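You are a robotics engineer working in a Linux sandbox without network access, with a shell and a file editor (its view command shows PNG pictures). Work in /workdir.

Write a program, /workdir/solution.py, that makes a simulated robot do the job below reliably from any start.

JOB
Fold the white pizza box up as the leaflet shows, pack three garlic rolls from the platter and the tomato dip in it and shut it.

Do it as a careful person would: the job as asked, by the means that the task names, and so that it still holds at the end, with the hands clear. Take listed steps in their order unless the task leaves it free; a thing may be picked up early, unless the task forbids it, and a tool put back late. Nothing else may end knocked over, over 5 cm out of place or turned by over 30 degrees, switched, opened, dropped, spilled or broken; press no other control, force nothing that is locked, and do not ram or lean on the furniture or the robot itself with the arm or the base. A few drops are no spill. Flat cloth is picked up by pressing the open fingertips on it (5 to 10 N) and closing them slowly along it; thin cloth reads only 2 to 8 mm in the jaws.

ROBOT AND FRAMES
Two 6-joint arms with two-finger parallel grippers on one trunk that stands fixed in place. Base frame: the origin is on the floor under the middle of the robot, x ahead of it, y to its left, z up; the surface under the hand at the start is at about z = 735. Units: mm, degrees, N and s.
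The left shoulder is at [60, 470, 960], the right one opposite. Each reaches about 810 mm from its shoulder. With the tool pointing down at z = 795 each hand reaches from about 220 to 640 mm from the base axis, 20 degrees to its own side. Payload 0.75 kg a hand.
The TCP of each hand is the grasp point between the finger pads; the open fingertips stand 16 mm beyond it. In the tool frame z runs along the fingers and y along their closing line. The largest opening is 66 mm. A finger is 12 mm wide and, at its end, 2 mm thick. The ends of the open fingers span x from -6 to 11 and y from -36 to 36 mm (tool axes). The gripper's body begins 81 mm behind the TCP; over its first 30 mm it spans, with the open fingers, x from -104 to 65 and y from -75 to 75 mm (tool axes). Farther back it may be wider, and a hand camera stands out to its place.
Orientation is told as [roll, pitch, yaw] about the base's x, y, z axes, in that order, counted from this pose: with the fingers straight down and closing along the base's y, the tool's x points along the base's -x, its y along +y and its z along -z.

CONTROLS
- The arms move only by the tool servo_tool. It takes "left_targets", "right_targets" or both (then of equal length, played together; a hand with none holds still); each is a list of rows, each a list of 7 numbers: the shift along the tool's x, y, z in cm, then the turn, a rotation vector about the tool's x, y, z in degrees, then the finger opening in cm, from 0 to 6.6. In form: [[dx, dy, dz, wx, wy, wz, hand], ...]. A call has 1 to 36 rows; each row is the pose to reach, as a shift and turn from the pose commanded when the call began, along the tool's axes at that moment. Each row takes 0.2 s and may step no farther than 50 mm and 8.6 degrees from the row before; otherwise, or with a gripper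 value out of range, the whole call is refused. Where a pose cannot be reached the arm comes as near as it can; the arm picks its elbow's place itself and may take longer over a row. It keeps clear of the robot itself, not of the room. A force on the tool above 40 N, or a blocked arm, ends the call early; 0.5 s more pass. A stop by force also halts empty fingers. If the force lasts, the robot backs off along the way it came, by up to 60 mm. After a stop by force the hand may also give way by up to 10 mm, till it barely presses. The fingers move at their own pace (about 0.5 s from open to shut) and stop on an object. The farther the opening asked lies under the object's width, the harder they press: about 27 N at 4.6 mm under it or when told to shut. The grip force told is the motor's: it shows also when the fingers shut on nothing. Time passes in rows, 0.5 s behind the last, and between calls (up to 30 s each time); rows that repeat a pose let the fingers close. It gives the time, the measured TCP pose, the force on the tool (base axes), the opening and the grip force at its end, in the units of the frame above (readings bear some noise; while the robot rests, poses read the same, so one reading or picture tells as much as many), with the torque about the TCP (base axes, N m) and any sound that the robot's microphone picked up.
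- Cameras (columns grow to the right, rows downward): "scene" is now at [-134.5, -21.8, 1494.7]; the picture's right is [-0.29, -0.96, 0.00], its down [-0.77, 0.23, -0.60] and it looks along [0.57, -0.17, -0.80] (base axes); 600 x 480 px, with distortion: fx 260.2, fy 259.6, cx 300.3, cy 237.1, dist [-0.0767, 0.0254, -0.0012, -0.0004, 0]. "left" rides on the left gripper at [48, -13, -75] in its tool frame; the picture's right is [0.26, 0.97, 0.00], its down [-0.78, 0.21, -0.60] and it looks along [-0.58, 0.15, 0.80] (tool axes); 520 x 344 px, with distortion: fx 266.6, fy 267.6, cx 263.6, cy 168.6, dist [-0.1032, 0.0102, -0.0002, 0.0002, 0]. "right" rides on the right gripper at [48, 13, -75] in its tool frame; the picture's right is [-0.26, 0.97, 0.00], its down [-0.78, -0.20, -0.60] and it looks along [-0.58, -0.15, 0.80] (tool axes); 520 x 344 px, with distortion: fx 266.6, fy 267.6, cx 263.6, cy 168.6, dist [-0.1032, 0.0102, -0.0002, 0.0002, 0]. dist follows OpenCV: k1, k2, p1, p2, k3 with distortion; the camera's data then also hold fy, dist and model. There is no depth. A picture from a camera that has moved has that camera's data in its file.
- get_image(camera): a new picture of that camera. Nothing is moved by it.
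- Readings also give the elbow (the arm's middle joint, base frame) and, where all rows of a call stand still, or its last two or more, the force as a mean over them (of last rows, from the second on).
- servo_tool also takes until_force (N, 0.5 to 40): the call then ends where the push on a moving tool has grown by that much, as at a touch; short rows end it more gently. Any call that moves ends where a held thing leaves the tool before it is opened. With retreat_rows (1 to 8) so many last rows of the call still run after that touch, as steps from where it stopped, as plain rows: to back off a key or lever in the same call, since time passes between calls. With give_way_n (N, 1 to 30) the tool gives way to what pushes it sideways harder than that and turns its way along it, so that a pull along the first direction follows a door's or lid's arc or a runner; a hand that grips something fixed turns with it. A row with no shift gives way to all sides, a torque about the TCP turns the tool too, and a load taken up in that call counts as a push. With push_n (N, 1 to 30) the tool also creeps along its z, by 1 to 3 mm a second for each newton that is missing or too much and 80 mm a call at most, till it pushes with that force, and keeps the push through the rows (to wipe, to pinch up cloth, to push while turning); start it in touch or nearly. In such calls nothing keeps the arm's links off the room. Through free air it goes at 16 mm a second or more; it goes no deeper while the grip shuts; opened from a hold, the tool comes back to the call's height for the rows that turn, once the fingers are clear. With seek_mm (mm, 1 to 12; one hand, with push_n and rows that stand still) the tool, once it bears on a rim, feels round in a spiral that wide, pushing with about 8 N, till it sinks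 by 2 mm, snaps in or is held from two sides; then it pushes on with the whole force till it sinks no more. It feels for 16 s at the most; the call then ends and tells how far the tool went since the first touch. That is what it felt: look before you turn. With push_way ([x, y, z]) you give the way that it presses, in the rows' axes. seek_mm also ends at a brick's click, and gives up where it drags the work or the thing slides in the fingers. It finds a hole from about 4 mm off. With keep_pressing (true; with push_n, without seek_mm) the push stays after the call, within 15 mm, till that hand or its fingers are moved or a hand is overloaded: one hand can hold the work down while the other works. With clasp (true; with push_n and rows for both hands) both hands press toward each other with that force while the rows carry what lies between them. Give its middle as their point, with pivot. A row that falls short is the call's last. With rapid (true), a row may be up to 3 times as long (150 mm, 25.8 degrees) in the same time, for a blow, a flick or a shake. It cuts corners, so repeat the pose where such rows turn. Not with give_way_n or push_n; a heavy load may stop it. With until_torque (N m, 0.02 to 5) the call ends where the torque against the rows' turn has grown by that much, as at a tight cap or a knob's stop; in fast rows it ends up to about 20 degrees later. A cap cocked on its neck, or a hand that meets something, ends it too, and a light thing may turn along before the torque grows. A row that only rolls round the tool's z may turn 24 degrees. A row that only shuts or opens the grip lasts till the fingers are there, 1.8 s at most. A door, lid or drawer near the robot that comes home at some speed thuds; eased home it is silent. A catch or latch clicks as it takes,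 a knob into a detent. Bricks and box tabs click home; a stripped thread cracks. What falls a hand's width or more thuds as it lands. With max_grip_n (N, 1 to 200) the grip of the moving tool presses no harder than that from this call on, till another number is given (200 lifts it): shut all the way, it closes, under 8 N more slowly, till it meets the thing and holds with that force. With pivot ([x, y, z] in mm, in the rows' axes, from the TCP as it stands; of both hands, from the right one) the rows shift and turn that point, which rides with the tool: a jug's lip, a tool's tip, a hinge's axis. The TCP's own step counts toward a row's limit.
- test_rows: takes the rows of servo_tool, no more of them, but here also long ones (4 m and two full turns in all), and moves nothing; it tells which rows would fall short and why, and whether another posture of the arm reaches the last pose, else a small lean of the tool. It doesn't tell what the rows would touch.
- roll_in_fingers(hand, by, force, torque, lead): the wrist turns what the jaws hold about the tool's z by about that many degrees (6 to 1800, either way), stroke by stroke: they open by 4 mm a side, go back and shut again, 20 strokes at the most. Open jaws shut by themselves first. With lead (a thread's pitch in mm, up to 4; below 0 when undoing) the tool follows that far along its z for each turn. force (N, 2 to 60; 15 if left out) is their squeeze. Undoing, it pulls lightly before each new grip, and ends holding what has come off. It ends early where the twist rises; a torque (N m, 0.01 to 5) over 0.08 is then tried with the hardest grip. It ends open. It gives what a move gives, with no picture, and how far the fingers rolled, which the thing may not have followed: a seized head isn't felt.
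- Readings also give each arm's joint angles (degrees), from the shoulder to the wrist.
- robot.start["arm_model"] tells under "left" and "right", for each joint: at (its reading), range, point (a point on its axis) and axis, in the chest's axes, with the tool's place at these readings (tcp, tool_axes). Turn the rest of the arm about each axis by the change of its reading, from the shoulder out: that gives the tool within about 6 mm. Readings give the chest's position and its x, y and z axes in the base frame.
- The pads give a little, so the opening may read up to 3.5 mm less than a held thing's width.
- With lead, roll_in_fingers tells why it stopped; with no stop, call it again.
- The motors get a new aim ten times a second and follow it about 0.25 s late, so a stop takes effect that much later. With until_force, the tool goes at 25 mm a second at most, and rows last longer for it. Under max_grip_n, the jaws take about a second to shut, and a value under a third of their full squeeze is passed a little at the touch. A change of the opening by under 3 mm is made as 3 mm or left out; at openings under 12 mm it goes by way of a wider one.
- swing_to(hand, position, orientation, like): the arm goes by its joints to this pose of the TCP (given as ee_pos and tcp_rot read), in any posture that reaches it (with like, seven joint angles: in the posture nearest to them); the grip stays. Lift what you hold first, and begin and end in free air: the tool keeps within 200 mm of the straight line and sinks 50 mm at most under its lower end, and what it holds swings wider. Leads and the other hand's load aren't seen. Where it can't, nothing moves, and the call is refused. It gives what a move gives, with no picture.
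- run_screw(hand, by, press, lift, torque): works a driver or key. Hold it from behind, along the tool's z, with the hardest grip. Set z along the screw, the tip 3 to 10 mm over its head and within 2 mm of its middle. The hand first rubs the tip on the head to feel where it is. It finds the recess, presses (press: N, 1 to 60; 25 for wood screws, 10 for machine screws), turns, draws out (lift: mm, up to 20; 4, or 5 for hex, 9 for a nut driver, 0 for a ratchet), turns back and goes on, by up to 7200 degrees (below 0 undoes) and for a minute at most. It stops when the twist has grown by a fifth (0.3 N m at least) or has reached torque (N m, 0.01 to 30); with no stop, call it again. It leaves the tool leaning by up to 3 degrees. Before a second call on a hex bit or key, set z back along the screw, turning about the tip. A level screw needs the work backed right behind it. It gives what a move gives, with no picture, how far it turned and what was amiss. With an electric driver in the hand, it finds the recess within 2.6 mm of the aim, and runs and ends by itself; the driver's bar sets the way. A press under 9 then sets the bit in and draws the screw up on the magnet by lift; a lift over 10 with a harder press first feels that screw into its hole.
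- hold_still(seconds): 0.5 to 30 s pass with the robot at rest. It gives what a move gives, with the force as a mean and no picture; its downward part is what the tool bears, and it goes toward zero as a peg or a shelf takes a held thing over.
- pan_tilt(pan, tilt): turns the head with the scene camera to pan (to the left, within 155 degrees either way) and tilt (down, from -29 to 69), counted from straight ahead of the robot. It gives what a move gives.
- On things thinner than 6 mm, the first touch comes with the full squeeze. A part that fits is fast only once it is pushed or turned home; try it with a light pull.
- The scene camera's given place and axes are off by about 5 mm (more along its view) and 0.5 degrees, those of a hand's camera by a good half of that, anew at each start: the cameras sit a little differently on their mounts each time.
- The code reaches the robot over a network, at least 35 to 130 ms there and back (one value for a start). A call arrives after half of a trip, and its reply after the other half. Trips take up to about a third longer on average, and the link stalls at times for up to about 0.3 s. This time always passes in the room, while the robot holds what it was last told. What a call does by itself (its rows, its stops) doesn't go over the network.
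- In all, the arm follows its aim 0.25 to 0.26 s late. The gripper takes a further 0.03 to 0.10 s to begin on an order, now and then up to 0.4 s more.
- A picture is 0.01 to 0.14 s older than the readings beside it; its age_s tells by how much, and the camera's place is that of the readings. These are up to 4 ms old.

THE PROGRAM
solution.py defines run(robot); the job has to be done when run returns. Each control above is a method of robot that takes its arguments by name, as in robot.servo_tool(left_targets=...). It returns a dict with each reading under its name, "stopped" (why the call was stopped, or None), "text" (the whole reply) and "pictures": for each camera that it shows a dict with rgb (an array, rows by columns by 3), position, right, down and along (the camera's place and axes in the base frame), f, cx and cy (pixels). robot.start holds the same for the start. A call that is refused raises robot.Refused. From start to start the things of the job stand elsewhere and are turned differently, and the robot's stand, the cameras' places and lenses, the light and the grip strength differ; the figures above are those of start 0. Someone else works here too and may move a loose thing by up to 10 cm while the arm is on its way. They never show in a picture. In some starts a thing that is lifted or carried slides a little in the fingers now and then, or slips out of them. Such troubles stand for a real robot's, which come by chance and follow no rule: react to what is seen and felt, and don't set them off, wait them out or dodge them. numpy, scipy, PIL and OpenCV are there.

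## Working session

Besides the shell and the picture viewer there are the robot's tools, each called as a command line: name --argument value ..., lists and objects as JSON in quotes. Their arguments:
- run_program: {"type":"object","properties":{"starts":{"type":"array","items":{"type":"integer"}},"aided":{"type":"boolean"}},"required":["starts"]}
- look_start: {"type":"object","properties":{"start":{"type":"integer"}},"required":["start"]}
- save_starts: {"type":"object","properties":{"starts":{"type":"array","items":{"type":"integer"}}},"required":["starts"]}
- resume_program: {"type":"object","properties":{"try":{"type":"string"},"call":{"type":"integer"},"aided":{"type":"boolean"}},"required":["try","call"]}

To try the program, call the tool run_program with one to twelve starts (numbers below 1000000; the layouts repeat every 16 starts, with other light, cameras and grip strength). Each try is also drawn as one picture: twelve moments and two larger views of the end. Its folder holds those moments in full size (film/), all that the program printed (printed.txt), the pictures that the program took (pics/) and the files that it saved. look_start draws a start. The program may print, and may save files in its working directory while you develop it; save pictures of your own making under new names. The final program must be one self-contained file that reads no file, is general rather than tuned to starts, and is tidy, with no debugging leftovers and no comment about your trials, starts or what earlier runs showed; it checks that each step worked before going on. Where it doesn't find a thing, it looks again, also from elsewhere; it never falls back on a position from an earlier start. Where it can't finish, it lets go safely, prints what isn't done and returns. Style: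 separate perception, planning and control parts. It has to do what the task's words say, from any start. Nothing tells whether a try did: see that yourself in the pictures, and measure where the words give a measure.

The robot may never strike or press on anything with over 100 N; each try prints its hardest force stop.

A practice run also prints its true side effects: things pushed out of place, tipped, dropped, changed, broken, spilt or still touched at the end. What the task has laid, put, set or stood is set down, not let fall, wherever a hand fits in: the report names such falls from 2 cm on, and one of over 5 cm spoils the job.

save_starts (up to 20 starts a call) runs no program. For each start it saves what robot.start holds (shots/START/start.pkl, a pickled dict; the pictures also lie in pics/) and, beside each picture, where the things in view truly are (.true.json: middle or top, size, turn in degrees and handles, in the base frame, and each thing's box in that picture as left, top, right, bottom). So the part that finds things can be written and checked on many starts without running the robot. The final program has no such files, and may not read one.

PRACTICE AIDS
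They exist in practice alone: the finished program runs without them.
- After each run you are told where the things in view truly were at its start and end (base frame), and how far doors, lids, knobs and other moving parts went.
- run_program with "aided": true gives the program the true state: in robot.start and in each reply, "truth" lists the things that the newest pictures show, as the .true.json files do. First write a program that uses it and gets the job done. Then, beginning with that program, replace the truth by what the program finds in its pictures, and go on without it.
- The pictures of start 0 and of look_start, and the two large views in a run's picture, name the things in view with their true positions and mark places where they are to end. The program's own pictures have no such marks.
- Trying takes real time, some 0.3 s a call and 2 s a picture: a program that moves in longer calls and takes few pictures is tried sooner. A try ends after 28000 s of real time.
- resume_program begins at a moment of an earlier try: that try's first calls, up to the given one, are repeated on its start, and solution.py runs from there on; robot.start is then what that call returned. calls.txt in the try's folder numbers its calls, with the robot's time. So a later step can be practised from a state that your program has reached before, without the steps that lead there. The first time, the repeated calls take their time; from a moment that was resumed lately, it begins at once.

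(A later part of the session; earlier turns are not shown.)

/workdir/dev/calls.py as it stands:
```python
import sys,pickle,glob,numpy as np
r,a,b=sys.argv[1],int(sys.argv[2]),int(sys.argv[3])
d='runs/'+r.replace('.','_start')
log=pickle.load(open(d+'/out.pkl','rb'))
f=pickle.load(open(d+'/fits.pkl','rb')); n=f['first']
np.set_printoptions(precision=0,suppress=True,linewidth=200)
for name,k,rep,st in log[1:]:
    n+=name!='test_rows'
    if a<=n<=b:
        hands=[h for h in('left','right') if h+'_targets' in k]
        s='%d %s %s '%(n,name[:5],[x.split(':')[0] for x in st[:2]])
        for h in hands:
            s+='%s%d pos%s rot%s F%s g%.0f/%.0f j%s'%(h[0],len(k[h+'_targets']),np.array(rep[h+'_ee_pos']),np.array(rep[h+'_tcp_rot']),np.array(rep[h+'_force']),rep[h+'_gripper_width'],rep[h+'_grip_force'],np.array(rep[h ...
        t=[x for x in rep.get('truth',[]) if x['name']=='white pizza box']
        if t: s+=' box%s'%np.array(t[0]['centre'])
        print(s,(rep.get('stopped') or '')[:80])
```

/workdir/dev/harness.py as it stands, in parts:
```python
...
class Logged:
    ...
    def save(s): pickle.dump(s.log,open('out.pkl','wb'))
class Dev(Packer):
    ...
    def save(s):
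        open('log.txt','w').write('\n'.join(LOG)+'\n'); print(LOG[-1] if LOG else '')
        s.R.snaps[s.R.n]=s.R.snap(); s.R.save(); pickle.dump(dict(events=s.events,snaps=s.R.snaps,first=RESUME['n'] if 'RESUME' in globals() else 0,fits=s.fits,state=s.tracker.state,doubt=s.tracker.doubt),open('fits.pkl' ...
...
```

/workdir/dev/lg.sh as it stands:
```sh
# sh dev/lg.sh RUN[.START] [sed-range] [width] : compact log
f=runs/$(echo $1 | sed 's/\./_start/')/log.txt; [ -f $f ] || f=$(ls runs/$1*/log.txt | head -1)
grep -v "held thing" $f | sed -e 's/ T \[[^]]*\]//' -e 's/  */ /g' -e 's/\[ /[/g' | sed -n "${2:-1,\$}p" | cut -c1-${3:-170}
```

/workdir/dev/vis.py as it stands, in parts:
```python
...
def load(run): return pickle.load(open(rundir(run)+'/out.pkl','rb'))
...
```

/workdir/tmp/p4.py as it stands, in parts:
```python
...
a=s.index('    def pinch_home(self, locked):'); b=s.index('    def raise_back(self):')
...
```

```bash
cd /workdir && sh dev/lg.sh 047.57 | sed -n '/^## 4/,$p' | cut -c1-170 | head -120; sed -n '/^def scoop_path/,/^def on_front_wall/p' src/f_plan.py
```

```text
## 4 fold the front wall and lock the inner wall n=213 t=409
215 411s inspect fit 120 0.88 d(2,-4,-0) | (415,207,6) I=7 Sf~90 Eff=88 Sn=92 Efn=88
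218 418s hold tip [10 -59 8] F [10 10 26] g 0/26 | (413,207,6 z10 t7) I=7 Sf=90 Eff~88 Sn=92 Efn=88
222 424s scoop fit 36 0.26 REJECTED d(4,-3,-0) !B=0 | (413,206,6 z10 t7) I=7 Sf=90 Eff=88 Sn=92 Efn=88
223 426s scoop tip [4 150 50] F [3 2 -2] g 66/0 | (413,206,6 z10 t7) I=7 Sf=90 Eff=88 Sn=92 Efn=88
224 427s scoop tip [5 140 68] F [3 1 -2] g 66/0 | (413,206,6 z10 t7) F=6 T=3 I=11 Sf=90 Eff=88 Sn=92 Efn=88
225 428s scoop tip [6 129 81] F [3 3 -2] g 66/1 | (413,206,6 z11 t7) F=14 T=5 I=13 Sf=90 Eff=88 Sn=92 Efn=88
226 430s scoop tip [7 113 94] F [1 3 -2] g 66/1 | (413,206,6 z11 t7) F=30 T=5 I=13 Sf=90 Eff=88 Sn=92 Efn=88
227 431s scoop tip [7 92 104] F [-1 3 -2] g 66/0 | (413,206,6 z10 t7) F=50 T=5 I=12 Sf=90 Eff=88 Sn=92 Efn=88
228 433s scoop tip [9 68 109] F [-1 2 -3] g 66/1 | (413,206,6 z10 t7) F=70 T=4 I=11 Sf=90 Eff=88 Sn=92 Efn=89
229 434s scoop tip [10 46 108] F [0 2 -1] g 66/0 | (413,206,6 z10 t7) F=88 T=4 I=11 Sf=90 Eff=90 Sn=92 Efn=90
230 435s scoop tip [12 46 98] F [-4 8 4] g 66/1 | (414,205,5 z8 t5) F=90 T=4 I=10 Sf=90 Eff=90 Sn=92 Efn=90
231 436s scoop tip [13 49 88] F [-2 10 5] g 66/1 | (416,202,3 z4 t2) F=91 T=5 I=10 Sf=90 Eff=91 Sn=92 Efn=90
232 437s scoop tip [14 51 80] F [-5 15 11] g 66/0 | (418,199,2) F=91 T=7 I=10 Sf=90 Eff=92 Sn=92 Efn=90
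237 445s inspect fit 2 0.01 REJECTED d(-3,7,6) !T=47 | (420,196,0 z3 t2) F=49 I=9 Sf=89 Eff=88 Sn=92 Efn=90
239 450s inspect fit 96 0.56 d(4,13,0) | (420,196,0 z3 t2) F=49 I=9 Sf=89 Eff=88 Sn=92 Efn=90
243 464s roll tip [5 146 66] F [0 2 6] g 57/1 | (420,195,0) F=30 T=15 I=54 Sf=89 Eff=88 Sn=92 Efn=90
244 465s roll tip [4 110 63] F [-1 1 5] g 57/1 | (420,195,0) F=43 T=14 I=77 Sf=89 Eff=88 Sn=92 Efn=90
245 466s roll tip [4 92 55] F [-3 1 4] g 57/1 | (420,195,0) F=52 T=14 I=88 Sf=89 Eff=88 Sn=92 Efn=90
246 467s roll tip [4 75 51] F [0 1 0] g 50/0 | (420,195,0) F=68 T=12 I=95 Sf=89 Eff=88 Sn=92 Efn=90
247 469s roll tip [5 69 46] F [-2 2 3] g 50/0 | (420,195,0) F=76 T=12 I=103 Sf=89 Eff=89 Sn=92 Efn=90
248 470s roll tip [5 67 37] F [-4 2 2] g 50/1 | (420,195,0) F=81 T=12 I=113 Sf=89 Eff=89 Sn=92 Efn=90
249 471s roll tip [6 65 32] F [-3 0 5] g 47/0 | (420,195,0) F=84 T=12 I=119 Sf=90 Eff=89 Sn=92 Efn=90
250 473s roll tip [7 66 24] F [0 -2 3] g 43/1 | (420,195,0) F=88 T=11 I=129 Sf=90 Eff=90 Sn=92 Efn=90
251 474s roll tip [7 68 18] F [1 -3 5] g 37/2 | (420,195,0) F=90 T=10 I=138 Sf=90 Eff=90 Sn=92 Efn=90
252 475s roll tip [7 69 13] F [1 -5 4] g 34/2 | (420,195,0) F=90 T=12 I=139 Sf=90 Eff=90 Sn=92 Efn=90
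253 476s roll tip [7 68 10] F [-2 -2 3] g 31/2 | (420,195,0) F=91 T=14 I=139 Sf=90 Eff=90 Sn=92 Efn=90
254 478s shut tip [6 67 11] F [-2 -5 1] g 27/3 | (420,195,0) F=90 T=16 I=138 Sf=90 Eff=90 Sn=92 Efn=90
255 479s shut tip [7 69 9] F [4 -8 -2] g 21/11 | (419,195,0) F=91 T=28 I=134 Sf=90 Eff=90 Sn=92 Efn=90
256 481s shut tip [7 73 9] F [3 -8 -4] g 12/11 | (419,196,0) F=91 T=47 I=127 Sf=91 Eff=90 Sn=92 Efn=90
257 482s shut tip [7 75 8] F [3 -8 -5] g 8/32 | (419,196,0) F=91 T=56 I=123 Sf=91 Eff=90 Sn=92 Efn=90
258 484s shut tip [7 75 8] F [3 -8 -5] g 8/31 | (419,196,0) F=90 T=58 I=122 Sf=91 Eff=90 Sn=92 Efn=90
259 485s sink tip [6 75 9] F [1 -7 -3] g 9/6 | (419,196,0 z2 t1) F=90 T=59 I=121 Sf=91 Eff=90 Sn=92 Efn=90
260 487s sink tip [6 75 9] F [3 -7 -2] g 9/6 | (419,196,0 z2 t1) F=90 T=59 I=120 Sf=91 Eff=90 Sn=92 Efn=90
261 488s sink tip [7 75 8] F [3 -8 0] g 9/6 | (418,197,1) F=90 T=59 I=120 Sf=91 Eff=90 Sn=92 Efn=90
262 490s sink tip [6 75 7] F [1 -7 1] g 9/7 | (417,198,1) F=90 T=60 I=120 Sf=91 Eff=90 Sn=92 Efn=90
267 498s hold tip [8 75 60] F [-2 2 27] g 0/25 | (417,198,1) F=87 T=53 I=90 Sf=91 Eff=90 Sn=92 Efn=90
270 503s inspect fit 101 0.73 d(2,25,0) !F=84 !T=91 !I=89 | (417,198,1) F=52 T=33 I=80 Sf=91 Eff~90 Sn=92 Efn=90
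 STOP 272 ['pinch_home:1581', 'fold_front:1606'] row 6 (left hand): the force on the tool passed its limit at 55 N (th
273 511s shut tip [8 96 55] F [0 1 2] g 27/0 | (417,197,1) F=49 T=35 I=87 Sf=91 Eff=89 Sn=92 Efn=88
 STOP 274 ['pinch_home:1581', 'fold_front:1606'] row 4 (left hand): the force on the tool passed its limit at 49 N (th
275 514s shut tip [9 94 55] F [-1 1 2] g 20/0 | (417,197,1) F=48 T=35 I=87 Sf=91 Eff=89 Sn=92 Efn=88
 STOP 276 ['pinch_home:1581', 'fold_front:1606'] row 4 (left hand): the force on the tool passed its limit at 53 N (th
277 516s shut tip [10 91 55] F [-1 0 2] g 12/0 | (417,197,1) F=46 T=37 I=86 Sf=91 Eff=88 Sn=92 Efn=88
 STOP 278 ['pinch_home:1581', 'fold_front:1606'] row 5 (left hand): the force on the tool passed its limit at 60 N (th
279 519s shut tip [12 90 53] F [-1 1 1] g 0/0 | (417,197,1) F=42 T=40 I=84 Sf=91 Eff=88 Sn=92 Efn=88
 STOP 280 ['pinch_home:1581', 'fold_front:1606'] row 4 (left hand): the force on the tool passed its limit at 58 N (th
281 521s shut tip [13 91 53] F [-1 1 2] g 0/0 | (417,197,1) F=42 T=40 I=84 Sf=91 Eff=88 Sn=92 Efn=88
282 523s sink tip [13 91 53] F [-2 1 2] g 0/0 | (417,197,1) F=42 T=40 I=84 Sf=91 Eff=88 Sn=92 Efn=88
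283 524s sink tip [14 91 53] F [-1 1 3] g 0/0 | (417,197,1) F=41 T=40 I=85 Sf=91 Eff=88 Sn=92 Efn=88
284 526s sink tip [14 91 53] F [1 0 12] g 0/0 | (417,197,1) F=41 T=40 I=85 Sf=91 Eff=88 Sn=92 Efn=88
285 528s sink tip [14 93 52] F [2 0 11] g 0/0 | (417,197,1) F=39 T=40 I=86 Sf=91 Eff=88 Sn=92 Efn=88
 STOP 286 ['<genexpr>:1191', 'insist:1191'] row 2 (left hand): the force on the tool passed its limit at 40 N (th
 STOP 288 ['<genexpr>:1191', 'insist:1191'] row 3 (left hand): the force on the tool passed its limit at 49 N (th
 STOP 290 ['<genexpr>:1191', 'insist:1191'] row 3 (left hand): the force on the tool passed its limit at 58 N (th
295 541s hold tip [2 104 45] F [-4 9 24] g 0/24 | (417,196,1) F=27 T=48 I=82 Sf=91 Eff=87 Sn=92 Efn=88
298 546s inspect fit 116 0.66 d(3,15,-0) !F=55 !T=52 !I=58 | (417,196,1) F=36 T=33 I=80 Sf=89 Eff=88 Sn=92 Efn=88
302 555s roll tip [5 111 49] F [-2 0 1] g 57/0 | (417,197,1) F=36 T=33 I=80 Sf=89 Eff=88 Sn=92 Efn=88
303 556s roll tip [5 105 38] F [-2 1 4] g 57/0 | (417,197,1) F=37 T=35 I=90 Sf=89 Eff=89 Sn=92 Efn=88
304 557s roll tip [5 103 37] F [-8 6 12] g 57/1 | (417,197,1) F=40 T=35 I=90 Sf=90 Eff=96 Sn=92 Efn=90
 STOP 305 ['roll_inner_wall:1572', 'fold_front:1603'] row 7 (left hand): the force on the tool passed its limit at 55 N (th
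306 560s roll tip [7 96 49] F [2 0 1] g 48/0 | (420,195,0) F=46 T=30 I=91 Sf=90 Eff=88 Sn=92 Efn=88
 STOP 307 ['roll_inner_wall:1572', 'fold_front:1603'] row 4 (left hand): the force on the tool passed its limit at 57 N (th
308 562s roll tip [8 98 51] F [2 -1 0] g 41/0 | (421,193,-1) F=49 T=33 I=89 Sf=90 Eff=88 Sn=91 Efn=88
 STOP 309 ['roll_inner_wall:1572', 'fold_front:1603'] row 5 (left hand): the force on the tool passed its limit at 48 N (th
310 565s roll tip [9 97 52] F [1 0 1] g 36/0 | (422,193,-1) F=50 T=34 I=88 Sf=90 Eff=88 Sn=91 Efn=88
 STOP 311 ['roll_inner_wall:1572', 'fold_front:1603'] row 5 (left hand): the force on the tool passed its limit at 46 N (th
312 567s roll tip [10 98 53] F [1 -1 0] g 32/0 | (422,192,-2) F=51 T=34 I=87 Sf=90 Eff=88 Sn=91 Efn=88
 STOP 313 ['pinch_home:1581', 'fold_front:1606'] row 5 (left hand): the force on the tool passed its limit at 50 N (th
314 570s shut tip [11 95 55] F [2 0 1] g 26/0 | (423,192,-2) F=51 T=35 I=87 Sf=90 Eff=88 Sn=91 Efn=88
 STOP 315 ['pinch_home:1581', 'fold_front:1606'] row 5 (left hand): the force on the tool passed its limit at 53 N (th
316 572s shut tip [14 92 55] F [1 -1 0] g 22/0 | (423,192,-2) F=50 T=35 I=87 Sf=90 Eff=90 Sn=91 Efn=88
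 STOP 317 ['pinch_home:1581', 'fold_front:1606'] row 6 (left hand): the force on the tool passed its limit at 50 N (th
318 575s shut tip [15 90 55] F [-1 2 2] g 12/0 | (423,192,-2) F=47 T=36 I=87 Sf=90 Eff=88 Sn=91 Efn=88
 STOP 319 ['pinch_home:1581', 'fold_front:1606'] row 6 (left hand): the force on the tool passed its limit at 57 N (th
320 578s shut tip [16 93 54] F [1 1 1] g 10/0 | (424,190,-2) F=43 T=40 I=85 Sf=91 Eff=90 Sn=91 Efn=88
 STOP 321 ['pinch_home:1581', 'fold_front:1606'] row 7 (left hand): the force on the tool passed its limit at 56 N (th
322 580s shut tip [17 96 52] F [0 0 0] g 0/0 | (424,190,-2) F=38 T=40 I=85 Sf=91 Eff=88 Sn=91 Efn=88
323 582s sink tip [16 95 52] F [0 1 2] g 0/0 | (424,190,-3) F=39 T=40 I=86 Sf=91 Eff=88 Sn=91 Efn=88
324 584s sink tip [16 94 52] F [3 2 5] g 0/0 | (424,190,-3) F=39 T=40 I=86 Sf=91 Eff=88 Sn=91 Efn=88
325 585s sink tip [16 95 52] F [4 1 8] g 0/0 | (424,190,-3) F=39 T=40 I=86 Sf=91 Eff=87 Sn=91 Efn=87
326 587s sink tip [17 95 51] F [4 1 12] g 0/0 | (424,190,-3) F=38 T=40 I=86 Sf=91 Eff=87 Sn=91 Efn=87
 STOP 327 ['<genexpr>:1191', 'insist:1191'] row 3 (left hand): the force on the tool passed its limit at 52 N (th
 STOP 329 ['<genexpr>:1191', 'insist:1191'] row 4 (left hand): the force on the tool passed its limit at 53 N (th
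 STOP 331 ['<genexpr>:1191', 'insist:1191'] row 4 (left hand): the force on the tool passed its limit at 50 N (th
336 601s hold tip [-9 90 52] F [-3 3 29] g 0/25 | (424,190,-3) F=38 T=36 I=89 Sf=91 Eff=87 Sn=91 Efn=87
339 606s inspect fit 67 0.64 d(1,6,1) !F=47 !T=46 !I=52 | (424,190,-3) F=36 T=33 I=80 Sf=91 Eff=87 Sn=91 Efn=87
342 614s roll tip [-2 117 55] F [0 1 1] g 60/0 | (424,190,-3) F=36 T=33 I=80 Sf=91 Eff=87 Sn=91 Efn=87
343 615s roll tip [-3 98 43] F [-3 1 2] g 60/0 | (424,190,-3) F=42 T=33 I=85 Sf=90 Eff=87 Sn=90 Efn=87
344 616s roll tip [-3 89 41] F [-4 1 2] g 60/0 | (424,190,-3) F=50 T=34 I=87 Sf=90 Eff=87 Sn=90 Efn=87
345 618s roll tip [0 73 31] F [-4 3 2] g 48/8 | (424,190,-3) F=65 T=23 I=93 Sf=90 Eff=88 Sn=90 Efn=88
346 619s roll tip [1 75 28] F [-10 6 10] g 46/17 | (424,190,-3) F=64 T=14 I=106 Sf=90 Eff=89 Sn=90 Efn=89
347 621s roll tip [2 75 26] F [-12 8 22] g 45/31 | (424,190,-3) F=64 T=12 I=107 Sf=90 Eff=93 Sn=90 Efn=93
348 622s roll tip [3 76 22] F [-13 7 23] g 45/30 | (424,190,-3) F=64 T=15 I=105 Sf=90 Eff=95 Sn=91 Efn=95
349 622s roll tip [4 77 19] F [-12 6 22] g 45/28 | (424,190,-3) F=65 T=15 I=105 Sf=91 Eff=96 Sn=91 Efn=96
350 624s shut tip [5 78 17] F [-8 5 16] g 44/27 | (424,190,-3) F=65 T=17 I=103 Sf=91 Eff=98 Sn=91 Efn=98
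351 625s shut tip [5 78 17] F [-4 0 15] g 44/27 | (424,190,-3) F=65 T=17 I=103 Sf=91 Eff=97 Sn=91 Efn=97
352 627s shut tip [5 78 17] F [1 -2 8] g 44/27 | (424,190,-3) F=64 T=17 I=103 Sf=91 Eff=94 Sn=91 Efn=94
353 628s shut tip [5 78 17] F [0 -3 7] g 44/27 | (424,190,-3) F=64 T=17 I=103 Sf=91 Eff=93 Sn=91 Efn=93
354 629s shut tip [5 78 17] F [2 -5 4] g 44/27 | (424,190,-3) F=64 T=17 I=103 Sf=91 Eff=92 Sn=91 Efn=92
355 631s shut tip [5 78 16] F [-12 6 22] g 44/27 | (424,190,-3) F=64 T=17 I=103 Sf=91 Eff=92 Sn=91 Efn=93
356 632s shut tip [5 78 16] F [-5 2 17] g 44/26 | (424,190,-3) F=64 T=17 I=103 Sf=91 Eff=92 Sn=91 Efn=92
357 634s shut tip [5 78 16] F [-2 -1 11] g 44/27 | (424,190,-3) F=64 T=17 I=102 Sf=91 Eff=92 Sn=91 Efn=92
358 635s shut tip [5 78 16] F [-2 -3 10] g 44/27 | (424,190,-3) F=64 T=17 I=102 Sf=91 Eff=91 Sn=91 Efn=91
359 636s shut tip [5 78 16] F [-1 -3 10] g 44/27 | (424,190,-3) F=64 T=17 I=102 Sf=91 Eff=91 Sn=91 Efn=91
360 638s shut tip [6 78 16] F [-10 6 21] g 44/27 | (424,190,-3) F=64 T=17 I=102 Sf=91 Eff=91 Sn=91 Efn=91
361 640s shut tip [6 78 16] F [-4 0 17] g 44/33 | (424,190,-3) F=64 T=17 I=102 Sf=91 Eff=91 Sn=91 Efn=91
362 641s shut tip [6 78 16] F [-1 -1 12] g 44/32 | (424,190,-3) F=64 T=17 I=102 Sf=91 Eff=91 Sn=91 Efn=90
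363 642s shut tip [6 78 16] F [-2 -2 11] g 44/33 | (424,190,-3) F=64 T=17 I=102 Sf=91 Eff=90 Sn=91 Efn=90
364 644s shut tip [6 78 16] F [-1 -3 11] g 44/33 | (424,190,-3) F=64 T=17 I=102 Sf=91 Eff=90 Sn=91 Efn=90
365 646s sink tip [6 78 15] F [0 -3 6] g 45/6 | (424,190,-3) F=64 T=22 I=98 Sf=91 Eff=88 Sn=91 Efn=88
366 647s sink tip [6 78 14] F [1 -2 6] g 44/6 | (424,190,-3) F=63 T=23 I=97 Sf=91 Eff=88 Sn=91 Efn=88
367 649s sink tip [1 89 6] F [2 -1 0] g 43/2 | (424,190,-3) F=52 T=29 I=92 Sf=91 Eff=88 Sn=91 Efn=88
368 651s sink tip [0 90 3] F [2 -1 5] g 42/2 | (424,190,-3) F=51 T=30 I=92 Sf=91 Eff=88 Sn=91 Efn=88
373 660s hold tip [2 74 56] F [-2 1 31] g 0/26 | (423,191,-3) F=45 T=33 I=90 Sf=90 Eff=89 Sn=90 Efn=89
376 664s inspect fit 84 0.62 d(1,2,-0) !T=51 !I=57 | (423,191,-2) F=37 T=31 I=80 Sf=90 Eff=87 Sn=90 Efn=87
379 673s roll tip [0 115 50] F [-2 0 1] g 57/0 | (423,191,-3) F=37 T=31 I=80 Sf=90 Eff=87 Sn=90 Efn=87
380 674s roll tip [0 95 39] F [-4 3 5] g 57/0 | (423,191,-3) F=48 T=33 I=89 Sf=90 Eff=89 Sn=90 Efn=88
381 675s roll tip [2 91 39] F [-7 5 11] g 57/1 | (423,191,-3) F=51 T=33 I=89 Sf=90 Eff=104 Sn=90 Efn=104
382 678s roll tip [9 78 30] F [-4 9 10] g 47/18 | (423,191,-3) F=61 T=15 I=105 Sf=91 Eff=134 Sn=91 Efn=131
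def scoop_path(box):
    """One finger of the open left hand slides under the inner wall, raises the front wall with it, and breaks
    the crease along its top. Gives the poses in, up and over, and back."""
    def under(front, top, bend, along, lean, push):
        bent = box.but({"front": front, "top": top, "inner": box.angles["inner"] + bend})
        return Pose.at_tip(panel_point(bent, "inner", 0, 141 + along, -1), leaning(box, lean), WIDE, 1, inward(bent, "inner") * push)

    entry = [Pose.at_tip(box.world((0, y, 4.5)), leaning(box, 52), WIDE, 1) for y in (206, 184)]
    up = [under(*row, 3) for row in ((3, 4, 8, 38, 52), (14, 8, 12, 34, 52), (28, 8, 12, 28, 52), (44, 8, 10, 24, 52),
                                     (60, 7, 9, 23, 48), (76, 7, 9, 23, 44), (90, 7, 9, 23, 40))]
    over = [under(90, *row, 6) for row in ((22, 18, 23, 38), (42, 18, 24, 36), (62, 16, 26, 34), (82, 16, 28, 32), (88, 22, 30, 30))]
    back = [over[2], over[0], up[-2], up[-3].but(box.axes[:, 1] * 25 + UP * 25)]
    return entry, up + over, [pose.but(force=(0, 0, 0)) for pose in back]


def roll_path(box):
    """The rear finger of the left hand carries the inner wall over and down into the tray; from where the front
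    wall stands, the other finger backs it."""
    def bent(front, hem):
        top = min(hem - box.angles["inner"] - 6, 94)
        return box.but({"front": front, "top": top, "inner": hem - top})

    def carrying(state, along, gap=0.0):
        way = inward(state, "inner")
        return Pose.at_tip(panel_point(state, "inner", 0, 141 + along, -1) - way * gap, leaning(box, 38), 58, -1, way * (0 if gap else 3))

    hem = box.angles["top"] + box.angles["inner"]
    path = [carrying(box, 38, gap) for gap in (18, 3)]
    path += [carrying(bent(front, max(least, hem + 10)), 39) for front, least in ((58, 76), (68, 84)) if front > box.angles["front"]]
    for front, least, backing, along in ((80, 92, 40, 40), (87, 100, 38, 41), (90, 110, 34, 42), (90, 120, 28, 43),
                                         (90, 131, 21, 44), (90, 142, 15, 45), (90, 150, 10, 47), (90, 156, 7, 49)):
        if least > hem + 15 or least > 150:
            state = bent(front, least)
            path.append(spanning(box, panel_point(state, "inner", 0, 141 + along, -1),
                                 panel_point(state, "front", 0, 81.3 + backing, -1), -UP * 2))
    return path


def astride_front(box, thickness, opening, height=0.0):
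    """The left hand with the foot of the double front wall between its fingers."""
    return Pose.at_tip(box.world((0, 82.8 - thickness / 2, 9 + height)), leaning(box, 0), opening)


def astride_flap(box, raised, opening, height=0.0):
    """The right hand with the flap between its fingers, as it lifts the lid by that angle."""
    axes = leaning(box, raised / 2.6 - min(90 - box.angles["flap"], 32))
    crease = panel_point(box.but({"back": raised * 0.82, "lid": raised * 0.2}), "flap", 0, -287.8)
    return Pose.at_tip(crease - axes[:, 2] * (15 + height), axes, opening)


def behind_lid(box, back, lid, along, lean, gap=0.0, force=0.0, opening=0.0):
    """The right hand with its lower fingertip on the outside of the lid, `along` from the lid's crease."""
    bent = box.but({"back": back, "lid": lid})
    way = inward(bent, "lid")
    return Pose.at_tip(panel_point(bent, "lid", 0, -134.5 - along, -1) - way * gap, leaning(box, -lean), opening, -1, way * force)


def lowering_path(box):
    """The right hand pushes the lid from where it stands up and over, till the wings have entered the tray."""
    start = box.angles["back"] + box.angles["lid"]

    def pushing(raised, gap, force):
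        lid = max(np.interp(raised, (37, 98, 114, 144), (0, 12, 24, 54)), box.angles["lid"] if start > 60 else 0, raised - 90)
        along = np.interp(raised, (37, 98, 144, 152), (128, 100, 74, 58))
        return behind_lid(box, raised - lid, lid, along, np.interp(raised, (47, 98, 152), (55, 58, 55)), gap, force)

    first = pushing(min(start, 144), 22, 0)
    stages = np.arange(144, start + 4, -12)[::-1]
    return ([first.but(UP * 40 - box.axes[:, 1] * 60), first],
            [pushing(raised, max(0, 16 - 0.8 * (raised - start)), 2) for raised in stages] + [pushing(144, 0, 2)], pushing(152, 0, 3))


def behind_back_wall(box):
    """The shut right hand as a stop behind the back wall."""
    return Pose.at_tip(box.world((0, -83.5, 42)), leaning(box, -55), 0)


def astride_flap_crease(box, ajar, flap, gap=0.0, push=0.0):
    """The left hand with one fingertip on the lid, which stands `ajar`, and the other on the flap."""
    bent = box.but({"back": 89, "lid": 91 - ajar, "flap": flap})
    way = inward(bent, "flap")
    return spanning(box, panel_point(bent, "lid", 0, -250, -1), panel_point(bent, "flap", 0, -319.8, -1) - way * gap, way * push - UP * 1.5)


def on_shut_lid(box, height=0.0, force=0.0):
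    """The left hand with one fingertip on the lid and one over the front wall, which stops it where the lid lies flush."""
    return Pose.at_tip(box.world((0, 54, 56 + height)), leaning(box, 0), 51, 0, -UP * force)


def pitch_for(place):
    """How far the right hand must be pitched to reach a place on the table."""
    distance = np.linalg.norm((place - SHOULDER["right"])[:2])
    return float(np.interp(distance, (250, 330, 600, 690, 740), (-4, 10, 12, 34, 48)))


def over_food(place, height, opening):
    """The right hand over a piece of food that stands at `place`, on a line along which its camera keeps it in sight."""
    way, pitch = place - SHOULDER["right"], pitch_for(place)
    heading = np.degrees(np.arctan2(way[1], way[0]))
    back = -tool(heading, max(pitch - 12, 0))[:, 2]
    return Pose.at_tip(place + UP * GRASP_HEIGHT + back / back[2] * height, tool(heading, pitch), opening)


def over_slot(box, slot, pitch, height, opening):
    """The right hand with a piece of food over its place in the box."""
    x, y, heading = slot
    return Pose.at_tip(box.world((x, y, CARD + GRASP_HEIGHT + height)), tool(box.yaw + heading, pitch), opening)


def free_slot(packed):
    """The first slot that is clear of the food in the box, or else the one with most room."""
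    def room(slot):
        return min([42.0] + [np.hypot(slot[0] - place[0], slot[1] - place[1]) for place in packed])
    return max(SLOTS, key=room)
```

```bash
cd /workdir && for r in 045 047; do for d in runs/${r}_start*; do s=${d##*start}; echo -n "$r.$s "; sh dev/lg.sh $r.$s | sed -n '/^## 4/,$p' | grep -m1 -B1 ' hold ' | cut -c1-110 | tr '\n' '#' | sed 's/I[=~].*#\([0-9]\)/ \1/; s/I[=~].*//' ; echo; done; done; grep -n "def from_behind" -A10 src/f_plan.py; grep -n "def tool\b" -A10 src/*.py; grep -n "def leaning" -A6 src/*.py; sed -n '1,99p' src/b_model.py
```

```text
045.34 226 425s inspect fit 125 0.89 d(1,-2,0) | (404,181,11)  229 432s hold tip [5 -54 4] F [10 8 24] g 0/24 | (402,181,11) 
045.35 202 406s inspect fit 116 0.90 d(-2,3,0) | (412,188,9)  205 413s hold tip [5 -49 5] F [13 13 26] g 0/26 | (410,188,9) 
045.36 188 371s inspect fit 121 0.93 d(-5,3,0) | (393,177,6)  191 378s hold tip [-3 -45 4] F [9 10 26] g 0/22 | (393,177,6) 
045.37 233 442s inspect fit 113 0.85 d(4,-4,-0) | (390,202,10)  236 449s hold tip [7 -53 7] F [10 10 26] g 0/21 | (389,201,10) 
045.39 204 398s inspect fit 115 0.89 d(-5,-3,-0) | (402,191,7)  207 404s hold tip [-4 -50 5] F [7 7 25] g 0/24 | (401,190,7) 
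045.41 212 410s inspect fit 111 0.83 d(5,-2,-0) | (398,189,6)  215 417s hold tip [6 -51 5] F [10 11 24] g 0/17 | (398,189,6) 
045.42 221 432s inspect fit 121 0.95 d(-0,-1,-1) | (406,185,11)  224 439s hold tip [0 -51 4] F [8 7 15] g 0/19 | (401,177,11) 
045.43 195 385s inspect fit 122 0.84 d(-2,-1,0) | (408,190,4)  198 392s hold tip [-2 -50 4] F [9 10 23] g 0/26 | (408,188,5) 
045.44 213 411s inspect fit 124 0.87 d(-2,3,-0) | (398,182,8)  216 418s hold tip [-2 -45 4] F [11 14 22] g 0/25 | (398,181,8) 
045.45 212 405s inspect fit 123 0.91 d(-5,0,1) | (405,188,9)  215 412s hold tip [0 -49 4] F [8 9 24] g 0/24 | (403,188,9) 
045.46 212 415s inspect fit 123 0.88 d(1,-5,-1) | (401,195,10)  215 422s hold tip [4 -56 5] F [9 10 22] g 0/26 | (399,191,9) 
045.47 241 455s inspect fit 121 0.89 d(-4,-1,0) | (401,181,7)  244 462s hold tip [-2 -48 4] F [8 9 26] g 0/20 | (401,181,7) 
047.48 196 383s inspect fit 121 0.88 d(-0,-2,-0) | (404,191,7)  199 389s hold tip [2 -52 5] F [12 13 23] g 0/21 | (404,191,7) 
047.49 217 425s inspect fit 126 0.88 d(-5,3,1) | (414,191,11)  220 432s hold tip [1 -53 8] F [11 10 25] g 0/26 | (414,190,11 z11 t7) 
047.51 212 432s inspect fit 112 0.90 d(-6,3,0) | (408,183,9)  215 440s hold tip [-2 -46 4] F [9 8 24] g 0/25 | (406,181,9) 
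047.53  SHORT 202 ['press_down:1245', 'fold_front:1595', 'do_steps:1949'] right an: row 2 (row 2: joint 2 at its end #202 403s hold tip [6 -51 5] F [6 5 26] g 0/16 | (400,187,9) 
047.54 219 415s inspect fit 120 0.86 d(1,-2,-0) | (404,201,4)  222 422s hold tip [3 -52 5] F [9 11 20] g 0/26 | (400,195,4) 
047.55 222 444s inspect fit 115 0.85 d(-5,-1,-0) | (400,182,11)  225 451s hold tip [-2 -49 6] F [11 11 25] g 0/23 | (400,181,10) 
047.56 214 411s inspect fit 107 0.82 d(3,-4,0) | (407,189,8)  217 418s hold tip [7 -55 4] F [9 7 24] g 0/16 | (405,189,8) 
047.57 215 411s inspect fit 120 0.88 d(2,-4,-0) | (415,207,6)  218 418s hold tip [10 -59 8] F [10 10 26] g 0/26 | (413,207,6 z10 t7) 
047.58  SHORT 215 ['press_down:1245', 'fold_front:1595', 'do_steps:1949'] right an: row 1 (row 1: joint 2 at its end #215 423s hold tip [-1 -51 4] F [7 7 25] g 0/21 | (392,189,10) 
047.61 191 384s inspect fit 119 0.85 d(-5,-1,-0) | (399,195,12)  194 391s hold tip [1 -50 4] F [10 9 23] g 0/26 | (396,194,11) 
047.63 234 452s inspect fit 110 0.87 d(-4,0,-0) | (390,187,11)  237 459s hold tip [-1 -48 4] F [4 2 30] g 0/25 | (389,187,10) 
047.79 245 467s inspect fit 122 0.87 d(-2,2,0) | (398,183,8)  248 474s hold tip [2 -47 4] F [7 7 28] g 0/20 | (398,183,8) 
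86:def from_behind(box, y):
87-    """The shut right hand on the middle line of the blank, leaning back out of the left hand's way."""
88-    return Pose.at_tip(box.world((0, y, CARD + 1)), turn(-box.axes[:, 1] * 5) @ leaning(box, -36), 0)
89-
90-
91-def on_front_wall(box):
92-    """The shut left hand on top of the front wall, leaning out of the lid's way."""
93-    return Pose.at_tip(box.world((0, 68, 56.5)), leaning(box, 62), 0)
94-
95-
96-def astride_side(box, opening, height=0.0):
src/a_geom.py:50:def tool(heading, pitch=0.0):
src/a_geom.py-51-    """Tool axes with the hand camera looking toward `heading` and the fingers pitched that way."""
src/a_geom.py-52-    return turn(UP * heading) @ turn(-EY * pitch) @ TOOL_DOWN
src/a_geom.py-53-
src/a_geom.py-54-
src/a_geom.py-55-def wrap(angle):
src/a_geom.py-56-    return (angle + 180.0) % 360.0 - 180.0
src/a_geom.py-57-
src/a_geom.py-58-
src/a_geom.py-59-class Pose:
src/a_geom.py-60-    """A pose of the tool, with the finger opening and the force that it is to exert there."""
src/f_plan.py:53:def leaning(box, angle):
src/f_plan.py-54-    """Tool axes that close along the box's Y, with the hand's top leaning toward its front by `angle`."""
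src/f_plan.py-55-    return turn(-box.axes[:, 0] * angle) @ tool(box.yaw)
src/f_plan.py-56-
src/f_plan.py-57-
src/f_plan.py-58-def panel_point(box, name, x, y, face=0.0):
src/f_plan.py-59-    """Where a point of the flat blank has got to; `face` is +1 on the inner side of the card, -1 on the outer."""


# ----------------------------------------------------------------------------------------------
# The box. Its frame lies on the table under the middle of the floor panel, with Y toward the
# front wall and the lid at -Y. Outlines are those of the flat blank.
# ----------------------------------------------------------------------------------------------

CARD = 3.0


class Panel:
    """A panel of the blank: it hangs on `parent` at the crease through `hinge` and runs along `out`."""

    def __init__(self, parent, hinge, out, outline):
        self.parent = parent
        self.hinge = vec(*hinge, CARD / 2)
        self.out = vec(*out, 0)
        self.axis = np.cross(self.out, UP)
        self.outline = np.array(outline, float)
        if cv2.contourArea(self.outline.astype(np.float32), oriented=True) < 0:
            self.outline = self.outline[::-1]
        self.length = ((self.outline - self.hinge[:2]) @ self.out[:2]).max()


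def mirrored(half):
    return list(half) + [(-x, y) for x, y in reversed(half)]


def make_panels():
    panels = {
        "floor": Panel(None, (0, 0), (1, 0), mirrored([(81.5, -81.5), (81.5, 81.3)])),
        "front": Panel("floor", (0, 81.3), (0, 1), mirrored([(82.6, 81.3), (82.6, 134.1)])),
        "top": Panel("front", (0, 134.1), (0, 1), mirrored([(78.5, 134.1), (78.5, 141)])),
        "inner": Panel("top", (0, 141), (0, 1), mirrored([(78.5, 141), (77, 193), (62, 193), (60, 196), (29, 196), (27, 193)])),
        "back": Panel("floor", (0, -81.5), (0, -1), mirrored([(81.3, -81.5), (81.3, -134.5)])),
        "lid": Panel("back", (0, -134.5), (0, -1), mirrored([(77, -134.5), (77, -287.8)])),
        "flap": Panel("lid", (0, -287.8), (0, -1), mirrored([(72.5, -287.8), (60.5, -331.5)])),
    }
    for s, side in ((1, "far"), (-1, "near")):
        panels[side + " side"] = Panel("floor", (s * 81.5, 0), (s, 0),
                                       [(s * 81.5, -78.3), (s * 135, -78.3), (s * 135, 78.3), (s * 81.5, 78.3)])
        for e, end in ((1, "front"), (-1, "back")):
            ear = [(84.3, 78.3), (132.7, 78.3), (132.7, 120.5), (123, 137.2), (84.3, 137.2)]
            panels[f"{side} {end} ear"] = Panel(side + " side", (s * 108, e * 78.3), (0, e), [(s * x, e * y) for x, y in ear])
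        wing = [(77, -138), (94.5, -148), (110, -166.5), (121.5, -188.5), (121.5, -262.5), (77, -281)]
        panels[side + " wing"] = Panel("lid", (s * 77, -210), (s, 0), [(s * x, y) for x, y in wing])
    return panels


PANELS = make_panels()


class Box:
    """Where the box lies and how far each crease is folded."""

    def __init__(self, x, y, yaw, angles=None):
        self.x, self.y, self.yaw = float(x), float(y), float(yaw)
        self.angles = {name: 0.0 for name in PANELS} if angles is None else dict(angles)

    def copy(self):
        return Box(self.x, self.y, self.yaw, self.angles)

    def but(self, angles):
        return Box(self.x, self.y, self.yaw, {**self.angles, **angles})

    @property
    def axes(self):
        return turn(UP * self.yaw)

    def world(self, point):
        return np.asarray(point, float) @ self.axes.T + vec(self.x, self.y, TABLE)

    def local(self, point):
        return (np.asarray(point, float) - vec(self.x, self.y, TABLE)) @ self.axes

    def frames(self):
        """For each panel the rotation and shift that take its flat points to the base frame."""
        frames = {}
        for name, panel in PANELS.items():
            if panel.parent is None:
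                frames[name] = self.axes, vec(self.x, self.y, TABLE)
            else:
                rotation, shift = frames[panel.parent]
                fold = turn(panel.axis * self.angles[name])
                frames[name] = rotation @ fold, rotation @ (panel.hinge - fold @ panel.hinge) + shift
        return frames


def slack_creases(box):
    """The creases that stand bent and free, and so may have crept a little, with that spread."""
    locked = box.angles["front"] > 80
    free = [name for name, angle in box.angles.items() if abs(angle) > 6 and not
            (locked and ("side" in name or "front" in name or name in ("top", "inner")))]
    return {name: 1.5 for name in free + ["lid"] * ("back" in free)}


def resting_range(name):
    """The angles between which a crease can come to rest."""
    return -60 if name.endswith(" ear") else -2, 97 if "side" in name or "ear" in name.split() else 106
```

```bash
cd /workdir && ls runs/047_start49/pics | grep -v json | tr '\n' ' ' | cut -c1-1500; echo; python3 dev/calls.py 047.49 216 224; python3 dev/calls.py 047.57 215 222; cat dev/dry2.py; cat dev/mont.py
```

```text
000_left.png 000_right.png 000_scene.png 002_left.png 005_left.png 009_right.png 011_right.png 014_left.png 015_right.png 025_left.png 028_left.png 029_right.png 039_left.png 043_left.png 057_left.png 070_left.png 085_left.png 088_left.png 100_left.png 113_left.png 125_left.png 138_left.png 141_left.png 146_left.png 169_left.png 171_left.png 183_left.png 195_left.png 202_left.png 215_left.png 228_left.png 242_left.png 254_left.png 258_left.png 262_left.png 280_left.png 282_left.png 320_left.png 323_left.png 348_left.png 373_left.png 399_left.png 424_left.png 

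216 servo ['<genexpr>', 'insist'] l5 pos[334. 303. 892.] rot[-0. 17. -4.] F[ 2. -2. -1.] g66/0 j box[414. 191. 737.] 
217 get_i ['view', 'classified']  box[414. 191. 737.] 
218 servo ['press_down', 'fold_front'] r13 pos[423. 144. 781.] rot[ 40. -18.   7.] F[2. 2. 0.] g0/26 j box[414. 191. 737.] 
219 servo ['press_down', 'fold_front'] r6 pos[421. 134. 753.] rot[ 41. -20.   4.] F[ 6.  6. 14.] g0/26 j box[414. 191. 740.] 
220 servo ['press_down', 'fold_front'] r3 pos[422. 130. 752.] rot[ 41. -18.   3.] F[ 9. 12. 25.] g0/26 j box[414. 190. 747.] 
221 get_i ['view', 'classified']  box[414. 190. 747.] 
222 servo ['scoop_front', 'fold_front'] l12 pos[379. 390. 790.] rot[-51.   2.  16.] F[-1. -1.  1.] g66/0 j box[414. 190. 747.] 
223 servo ['settle', 'scoop_front'] l2 pos[376. 391. 770.] rot[-51.   2.  16.] F[-0. -1.  1.] g66/0 j box[414. 190. 747.] 
224 servo ['scoop_front', 'fold_front'] l4 pos[381. 371. 771.] rot[-50.   2.  15.] F[-1.  1. -2.] g66/0 j box[414. 190. 747.] 
215 get_i ['view', 'classified']  box[415. 207. 737.] 
216 servo ['press_down', 'fold_front'] r14 pos[430. 147. 792.] rot[ 45. -14.  -1.] F[1. 0. 1.] g0/26 j box[415. 207. 737.] 
217 servo ['press_down', 'fold_front'] r6 pos[430. 139. 758.] rot[ 46. -15.  -4.] F[ 4.  4. 16.] g0/26 j box[413. 207. 737.] 
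218 servo ['press_down', 'fold_front'] r3 pos[431. 135. 756.] rot[ 46. -14.  -5.] F[ 9. 11. 26.] g0/26 j box[413. 207. 746.] 
219 get_i ['view', 'classified']  box[413. 207. 746.] 
220 servo ['scoop_front', 'fold_front'] l12 pos[403. 400. 796.] rot[-54.  -1.   7.] F[-2. -1.  2.] g66/0 j box[413. 206. 746.] 
221 servo ['settle', 'scoop_front'] l2 pos[400. 403. 778.] rot[-53.  -0.   6.] F[-3. -1.  1.] g66/0 j box[413. 206. 746.] 
222 servo ['scoop_front', 'fold_front'] l4 pos[404. 381. 781.] rot[-53.   0.   7.] F[ 2.  1. -2.] g66/0 j box[413. 206. 746.] 
import sys,json,runpy,pickle,os,io,contextlib,glob,traceback; sys.path.insert(0,'dev')
from dry import *
class Fake2(Fake):
    def servo_tool(s,left_targets=None,right_targets=None,**k):
        for rows in (left_targets,right_targets):
            if rows:
                assert len(rows)<=36; a=np.array([[0]*7]+rows)
                assert np.linalg.norm(np.diff(a[:,:3],axis=0),axis=1).max()<=5.0,'step'
        return Fake.servo_tool(s,left_targets,right_targets,**k)
    def get_image(s,camera):
        r=Fake.get_image(s,camera); r['dry']=True; return r
if __name__=='__main__':
    a=sys.argv[1]
    if ':' in a:
        d=(glob.glob('runs/'+a.split(':')[0].replace('.','_start')) or glob.glob('runs/'+a.split(':')[0]+'*'))[0]; log=pickle.load(open(d+'/out.pkl','rb')); n=a.split(':')[1]; first=pickle.load(open(d+'/fits.pkl','rb')).get('first',0); log=log[:int(n)-first+1]
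        st=dict([e[2] for e in log if 'left_ee_pos' in e[2]][-1]); st['truth']=log[-1][2]['truth']; N=int(d.split('start')[1].split('_')[0])%16
        st['arm_model']=pickle.load(open(f'shots/{N}/start.pkl','rb'))['arm_model']; f=Fake2(N,st)
    else: f=Fake2(int(a)%16)
    f.start['dry']=True
    g=runpy.run_path('solution.py'); os.chdir('tmp')
    with contextlib.redirect_stdout(io.StringIO()): g['run'](f)
    print('dry ok',f.n,'calls')
import sys,glob,numpy as np
from PIL import Image
# mont.py run cam [crop x0,y0,x1,y1] [scale] [cols] [slice]
d=(glob.glob('runs/'+sys.argv[1].replace('.','_start')) or sorted(glob.glob('runs/'+sys.argv[1]+'*')))[-1]; cam=sys.argv[2]
crop=eval(sys.argv[3]) if len(sys.argv)>3 else None; s=float(sys.argv[4]) if len(sys.argv)>4 else 1; n=int(sys.argv[5]) if len(sys.argv)>5 else 3
f=sorted(glob.glob(d+'/film/*.png')) if cam=='film' else sorted(glob.glob(d+f'/pics/*_{cam}.png'))
if len(sys.argv)>6: f=eval('f['+sys.argv[6]+']') if ':' in sys.argv[6] else [f[i] for i in eval(sys.argv[6]+',')]
ims=[]
for x in f:
    im=Image.open(x).convert('RGB')
    if 'left' in x or 'right' in x: im=im.rotate(180)
    if crop: im=im.crop(crop)
    im=im.resize((int(im.width*s),int(im.height*s)),Image.LANCZOS); a=np.array(im); a=(255*(a/255)**0.75).astype(np.uint8)
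    import cv2; cv2.putText(a,x.split('/')[-1][:-4],(3,12),0,.45,(255,255,0)); ims.append(a)
while len(ims)%n: ims.append(ims[0]*0)
Image.fromarray(np.vstack([np.hstack(ims[i:i+n]) for i in range(0,len(ims),n)])).save('tmp/a.jpg',quality=88)
```

```bash
cd /workdir && python3 - <<'E'
import pickle,numpy as np
from PIL import Image
ims=[]
for r,n in(('047_start49',221),('047_start57',219),('047_start51',216),('047_start55',226)):
    log=pickle.load(open(f'runs/{r}/out.pkl','rb'))
    e=log[n]; print(e[0],e[3])
    im=Image.fromarray(e[2]['pictures']['left']['rgb']).rotate(180); ims.append(np.array(im.resize((780,516),Image.LANCZOS)))
Image.fromarray(np.vstack([np.hstack(ims[:2]),np.hstack(ims[2:])])).save('tmp/a.jpg',quality=88)
E
cat dev/dry.py; grep -n "HAND_\|FINGER" src/*.py | head -20
```

```text
get_image ['view:644', 'classified:666', 'look:698', 'call:1914']
get_image ['view:644', 'classified:666', 'look:698', 'call:1914']
get_image ['view:644', 'classified:666', 'look:698', 'call:1914']
get_image ['view:644', 'classified:666', 'look:698', 'call:1914']
import sys,json,runpy; sys.path.insert(0,'dev')
from lib import *; from kin import Kin
BOXES=[((-35,-75,-110),(35,75,-81)),((-125,-21,-150),(-60,21,-92)),((-60,-30,-200),(35,30,-110)),((40,-22,-98),(65,22,-72)),((-25,-50,-81),(25,50,-45))]
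def cloud(b,n=4):
    g=np.stack(np.meshgrid(*[np.linspace(b[0][i],b[1][i],n) for i in range(3)]),-1).reshape(-1,3); return g
PTS=np.vstack([cloud(b,5) for b in BOXES[:4]])
def sdf(P,b):
    c=(V(*b[0])+b[1])/2; e=(V(*b[1])-b[0])/2; q=np.abs(P-c)-e
def body(K,q):
    p,R,P,A=K.fk(q,True); return p,R,PTS@R.T+p,P[2]+np.linspace(0,1,8)[:,None]*(P[4]-P[2])
def gap(a,b):
    d=[]
    for x,y in((a,b),(b,a)):
        L=(x[2]-y[0])@y[1]; F=(x[3]-y[0])@y[1]
        d+=[min(sdf(L,bx).min(),sdf(F,bx).min()-35) for bx in BOXES]
    return min(min(d),np.linalg.norm(a[3][:,None]-b[3],axis=2).min()-70)
class Fake:
    class Refused(Exception): pass
    def __init__(s,n,start=None):
        s.start=start or pickle.load(open(f'shots/{n}/start.pkl','rb'))
        st0=pickle.load(open(f'shots/{n}/start.pkl','rb')); s.pics=st0['pictures']
        s.tr=s.start.get('truth') or json.load(open(f'shots/{n}/pics/000_scene.true.json'))['things']; s.start['truth']=s.tr
        s.K={h:Kin(st0['arm_model'][h]) for h in HANDS}; s.q={h:np.delete(s.start[h+'_joint angles'],2) for h in s.K}
        s.c={h:[np.array(s.start[h+'_ee_pos']),rpy2R(s.start[h+'_tcp_rot']),66] for h in s.K}; s.n=0
    def rep(s):
        r=dict(s.start); r['pictures']={}; r['text']=''; r['stopped']=None; r['sound']=None
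        for h in s.K:
            r[h+'_ee_pos']=list(s.c[h][0]); r[h+'_tcp_rot']=list(R2rpy(s.c[h][1])); r[h+'_gripper_width']=max(s.c[h][2],s.fakeg(h)); r[h+'_joint angles']=list(np.insert(s.q[h],2,0)); r[h+'_grip_force']=10
        return r
    def fakeg(s,h): return 45 if s.c[h][2] in(1,20) else 0
    def servo_tool(s,left_targets=None,right_targets=None,**k):
        s.n+=1; T={h:r for h,r in (('left',left_targets),('right',right_targets)) if r}; c0={h:list(s.c[h]) for h in T}; W={}
        def note(k,v): W[k]=min(W.get(k,999),v)
        for i in range(len(next(iter(T.values())))):
            for h,rows in T.items():
                r=rows[i]; p=c0[h][0]+c0[h][1]@V(*r[:3])*10; R=c0[h][1]@rotv(r[3:6]); s.q[h],e=s.K[h].ik(p,R,s.q[h]); s.c[h]=[p,R,r[6]*10]
                note(h+' ik',16-e*8); note(h+' sing',abs(s.q[h][4])+5); note(h+' elbow',s.q[h][2]-8)
            if i%2==0 or i==len(rows)-1:
                b={h:body(s.K[h],s.q[h]) for h in HANDS}; note('hands',gap(b['left'],b['right']))
                for h in T: note(h+' table',b[h][2][:,2].min()-735+5); note(h+' platform',sdf(b[h][2],((-500,-900,0),(180,900,833))).min())
        bad={k:round(v) for k,v in W.items() if v<15}
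        if bad:
            import traceback; fr=[f for f in traceback.extract_stack() if f.filename=='solution.py' and f.name not in('go','mv','<module>','play','move','call','settle')]
            print('  !!',s.n,[(f.name,f.lineno) for f in fr][-2:],bad,file=sys.stderr)
        return s.rep()
    def swing_to(s,hand,position,orientation,**k):
        s.c[hand][:2]=np.array(position),rpy2R(orientation); s.q[hand],e=s.K[hand].ik(*s.c[hand][:2],s.q[hand])
        if e>1: print('  !! swing',hand,e,file=sys.stderr)
        return s.rep()
    def get_image(s,camera): return dict(stopped=None,text='',truth=s.tr,pictures={camera:s.pics[camera]})
    def hold_still(s,seconds): return s.rep()
    def pan_tilt(s,**k): return s.rep()
if __name__=='__main__':
    import os,io,contextlib,glob
    a=sys.argv[1]
    if ':' in a:
        d=glob.glob('runs/'+a.split(':')[0]+'*')[0]; log=pickle.load(open(d+'/out.pkl','rb')); st=dict([r for _,_,r in log if 'left_ee_pos' in r][-1]); st['truth']=log[-1][2]['truth']
        f=Fake(int(d.split('start')[1])%16,st)
    else: f=Fake(int(a))
    g=runpy.run_path('solution.py'); os.chdir('tmp')
    with contextlib.redirect_stdout(io.StringIO()): g['run'](f)
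    print('dry ok',f.n,'calls')
src/e_track.py:11:    HAND_SPREAD = vec(0.8, 0.8, 0.8, 2.5, 2, 2.5, 4, 4, 3, 3, 2, 3.3, 0.3, 0.3, 0.3)
src/e_track.py:18:        self.doubt = np.diag(np.r_[300, 300, 90, self.SCENE_SPREAD, self.HAND_SPREAD, self.HAND_SPREAD] ** 2)
```

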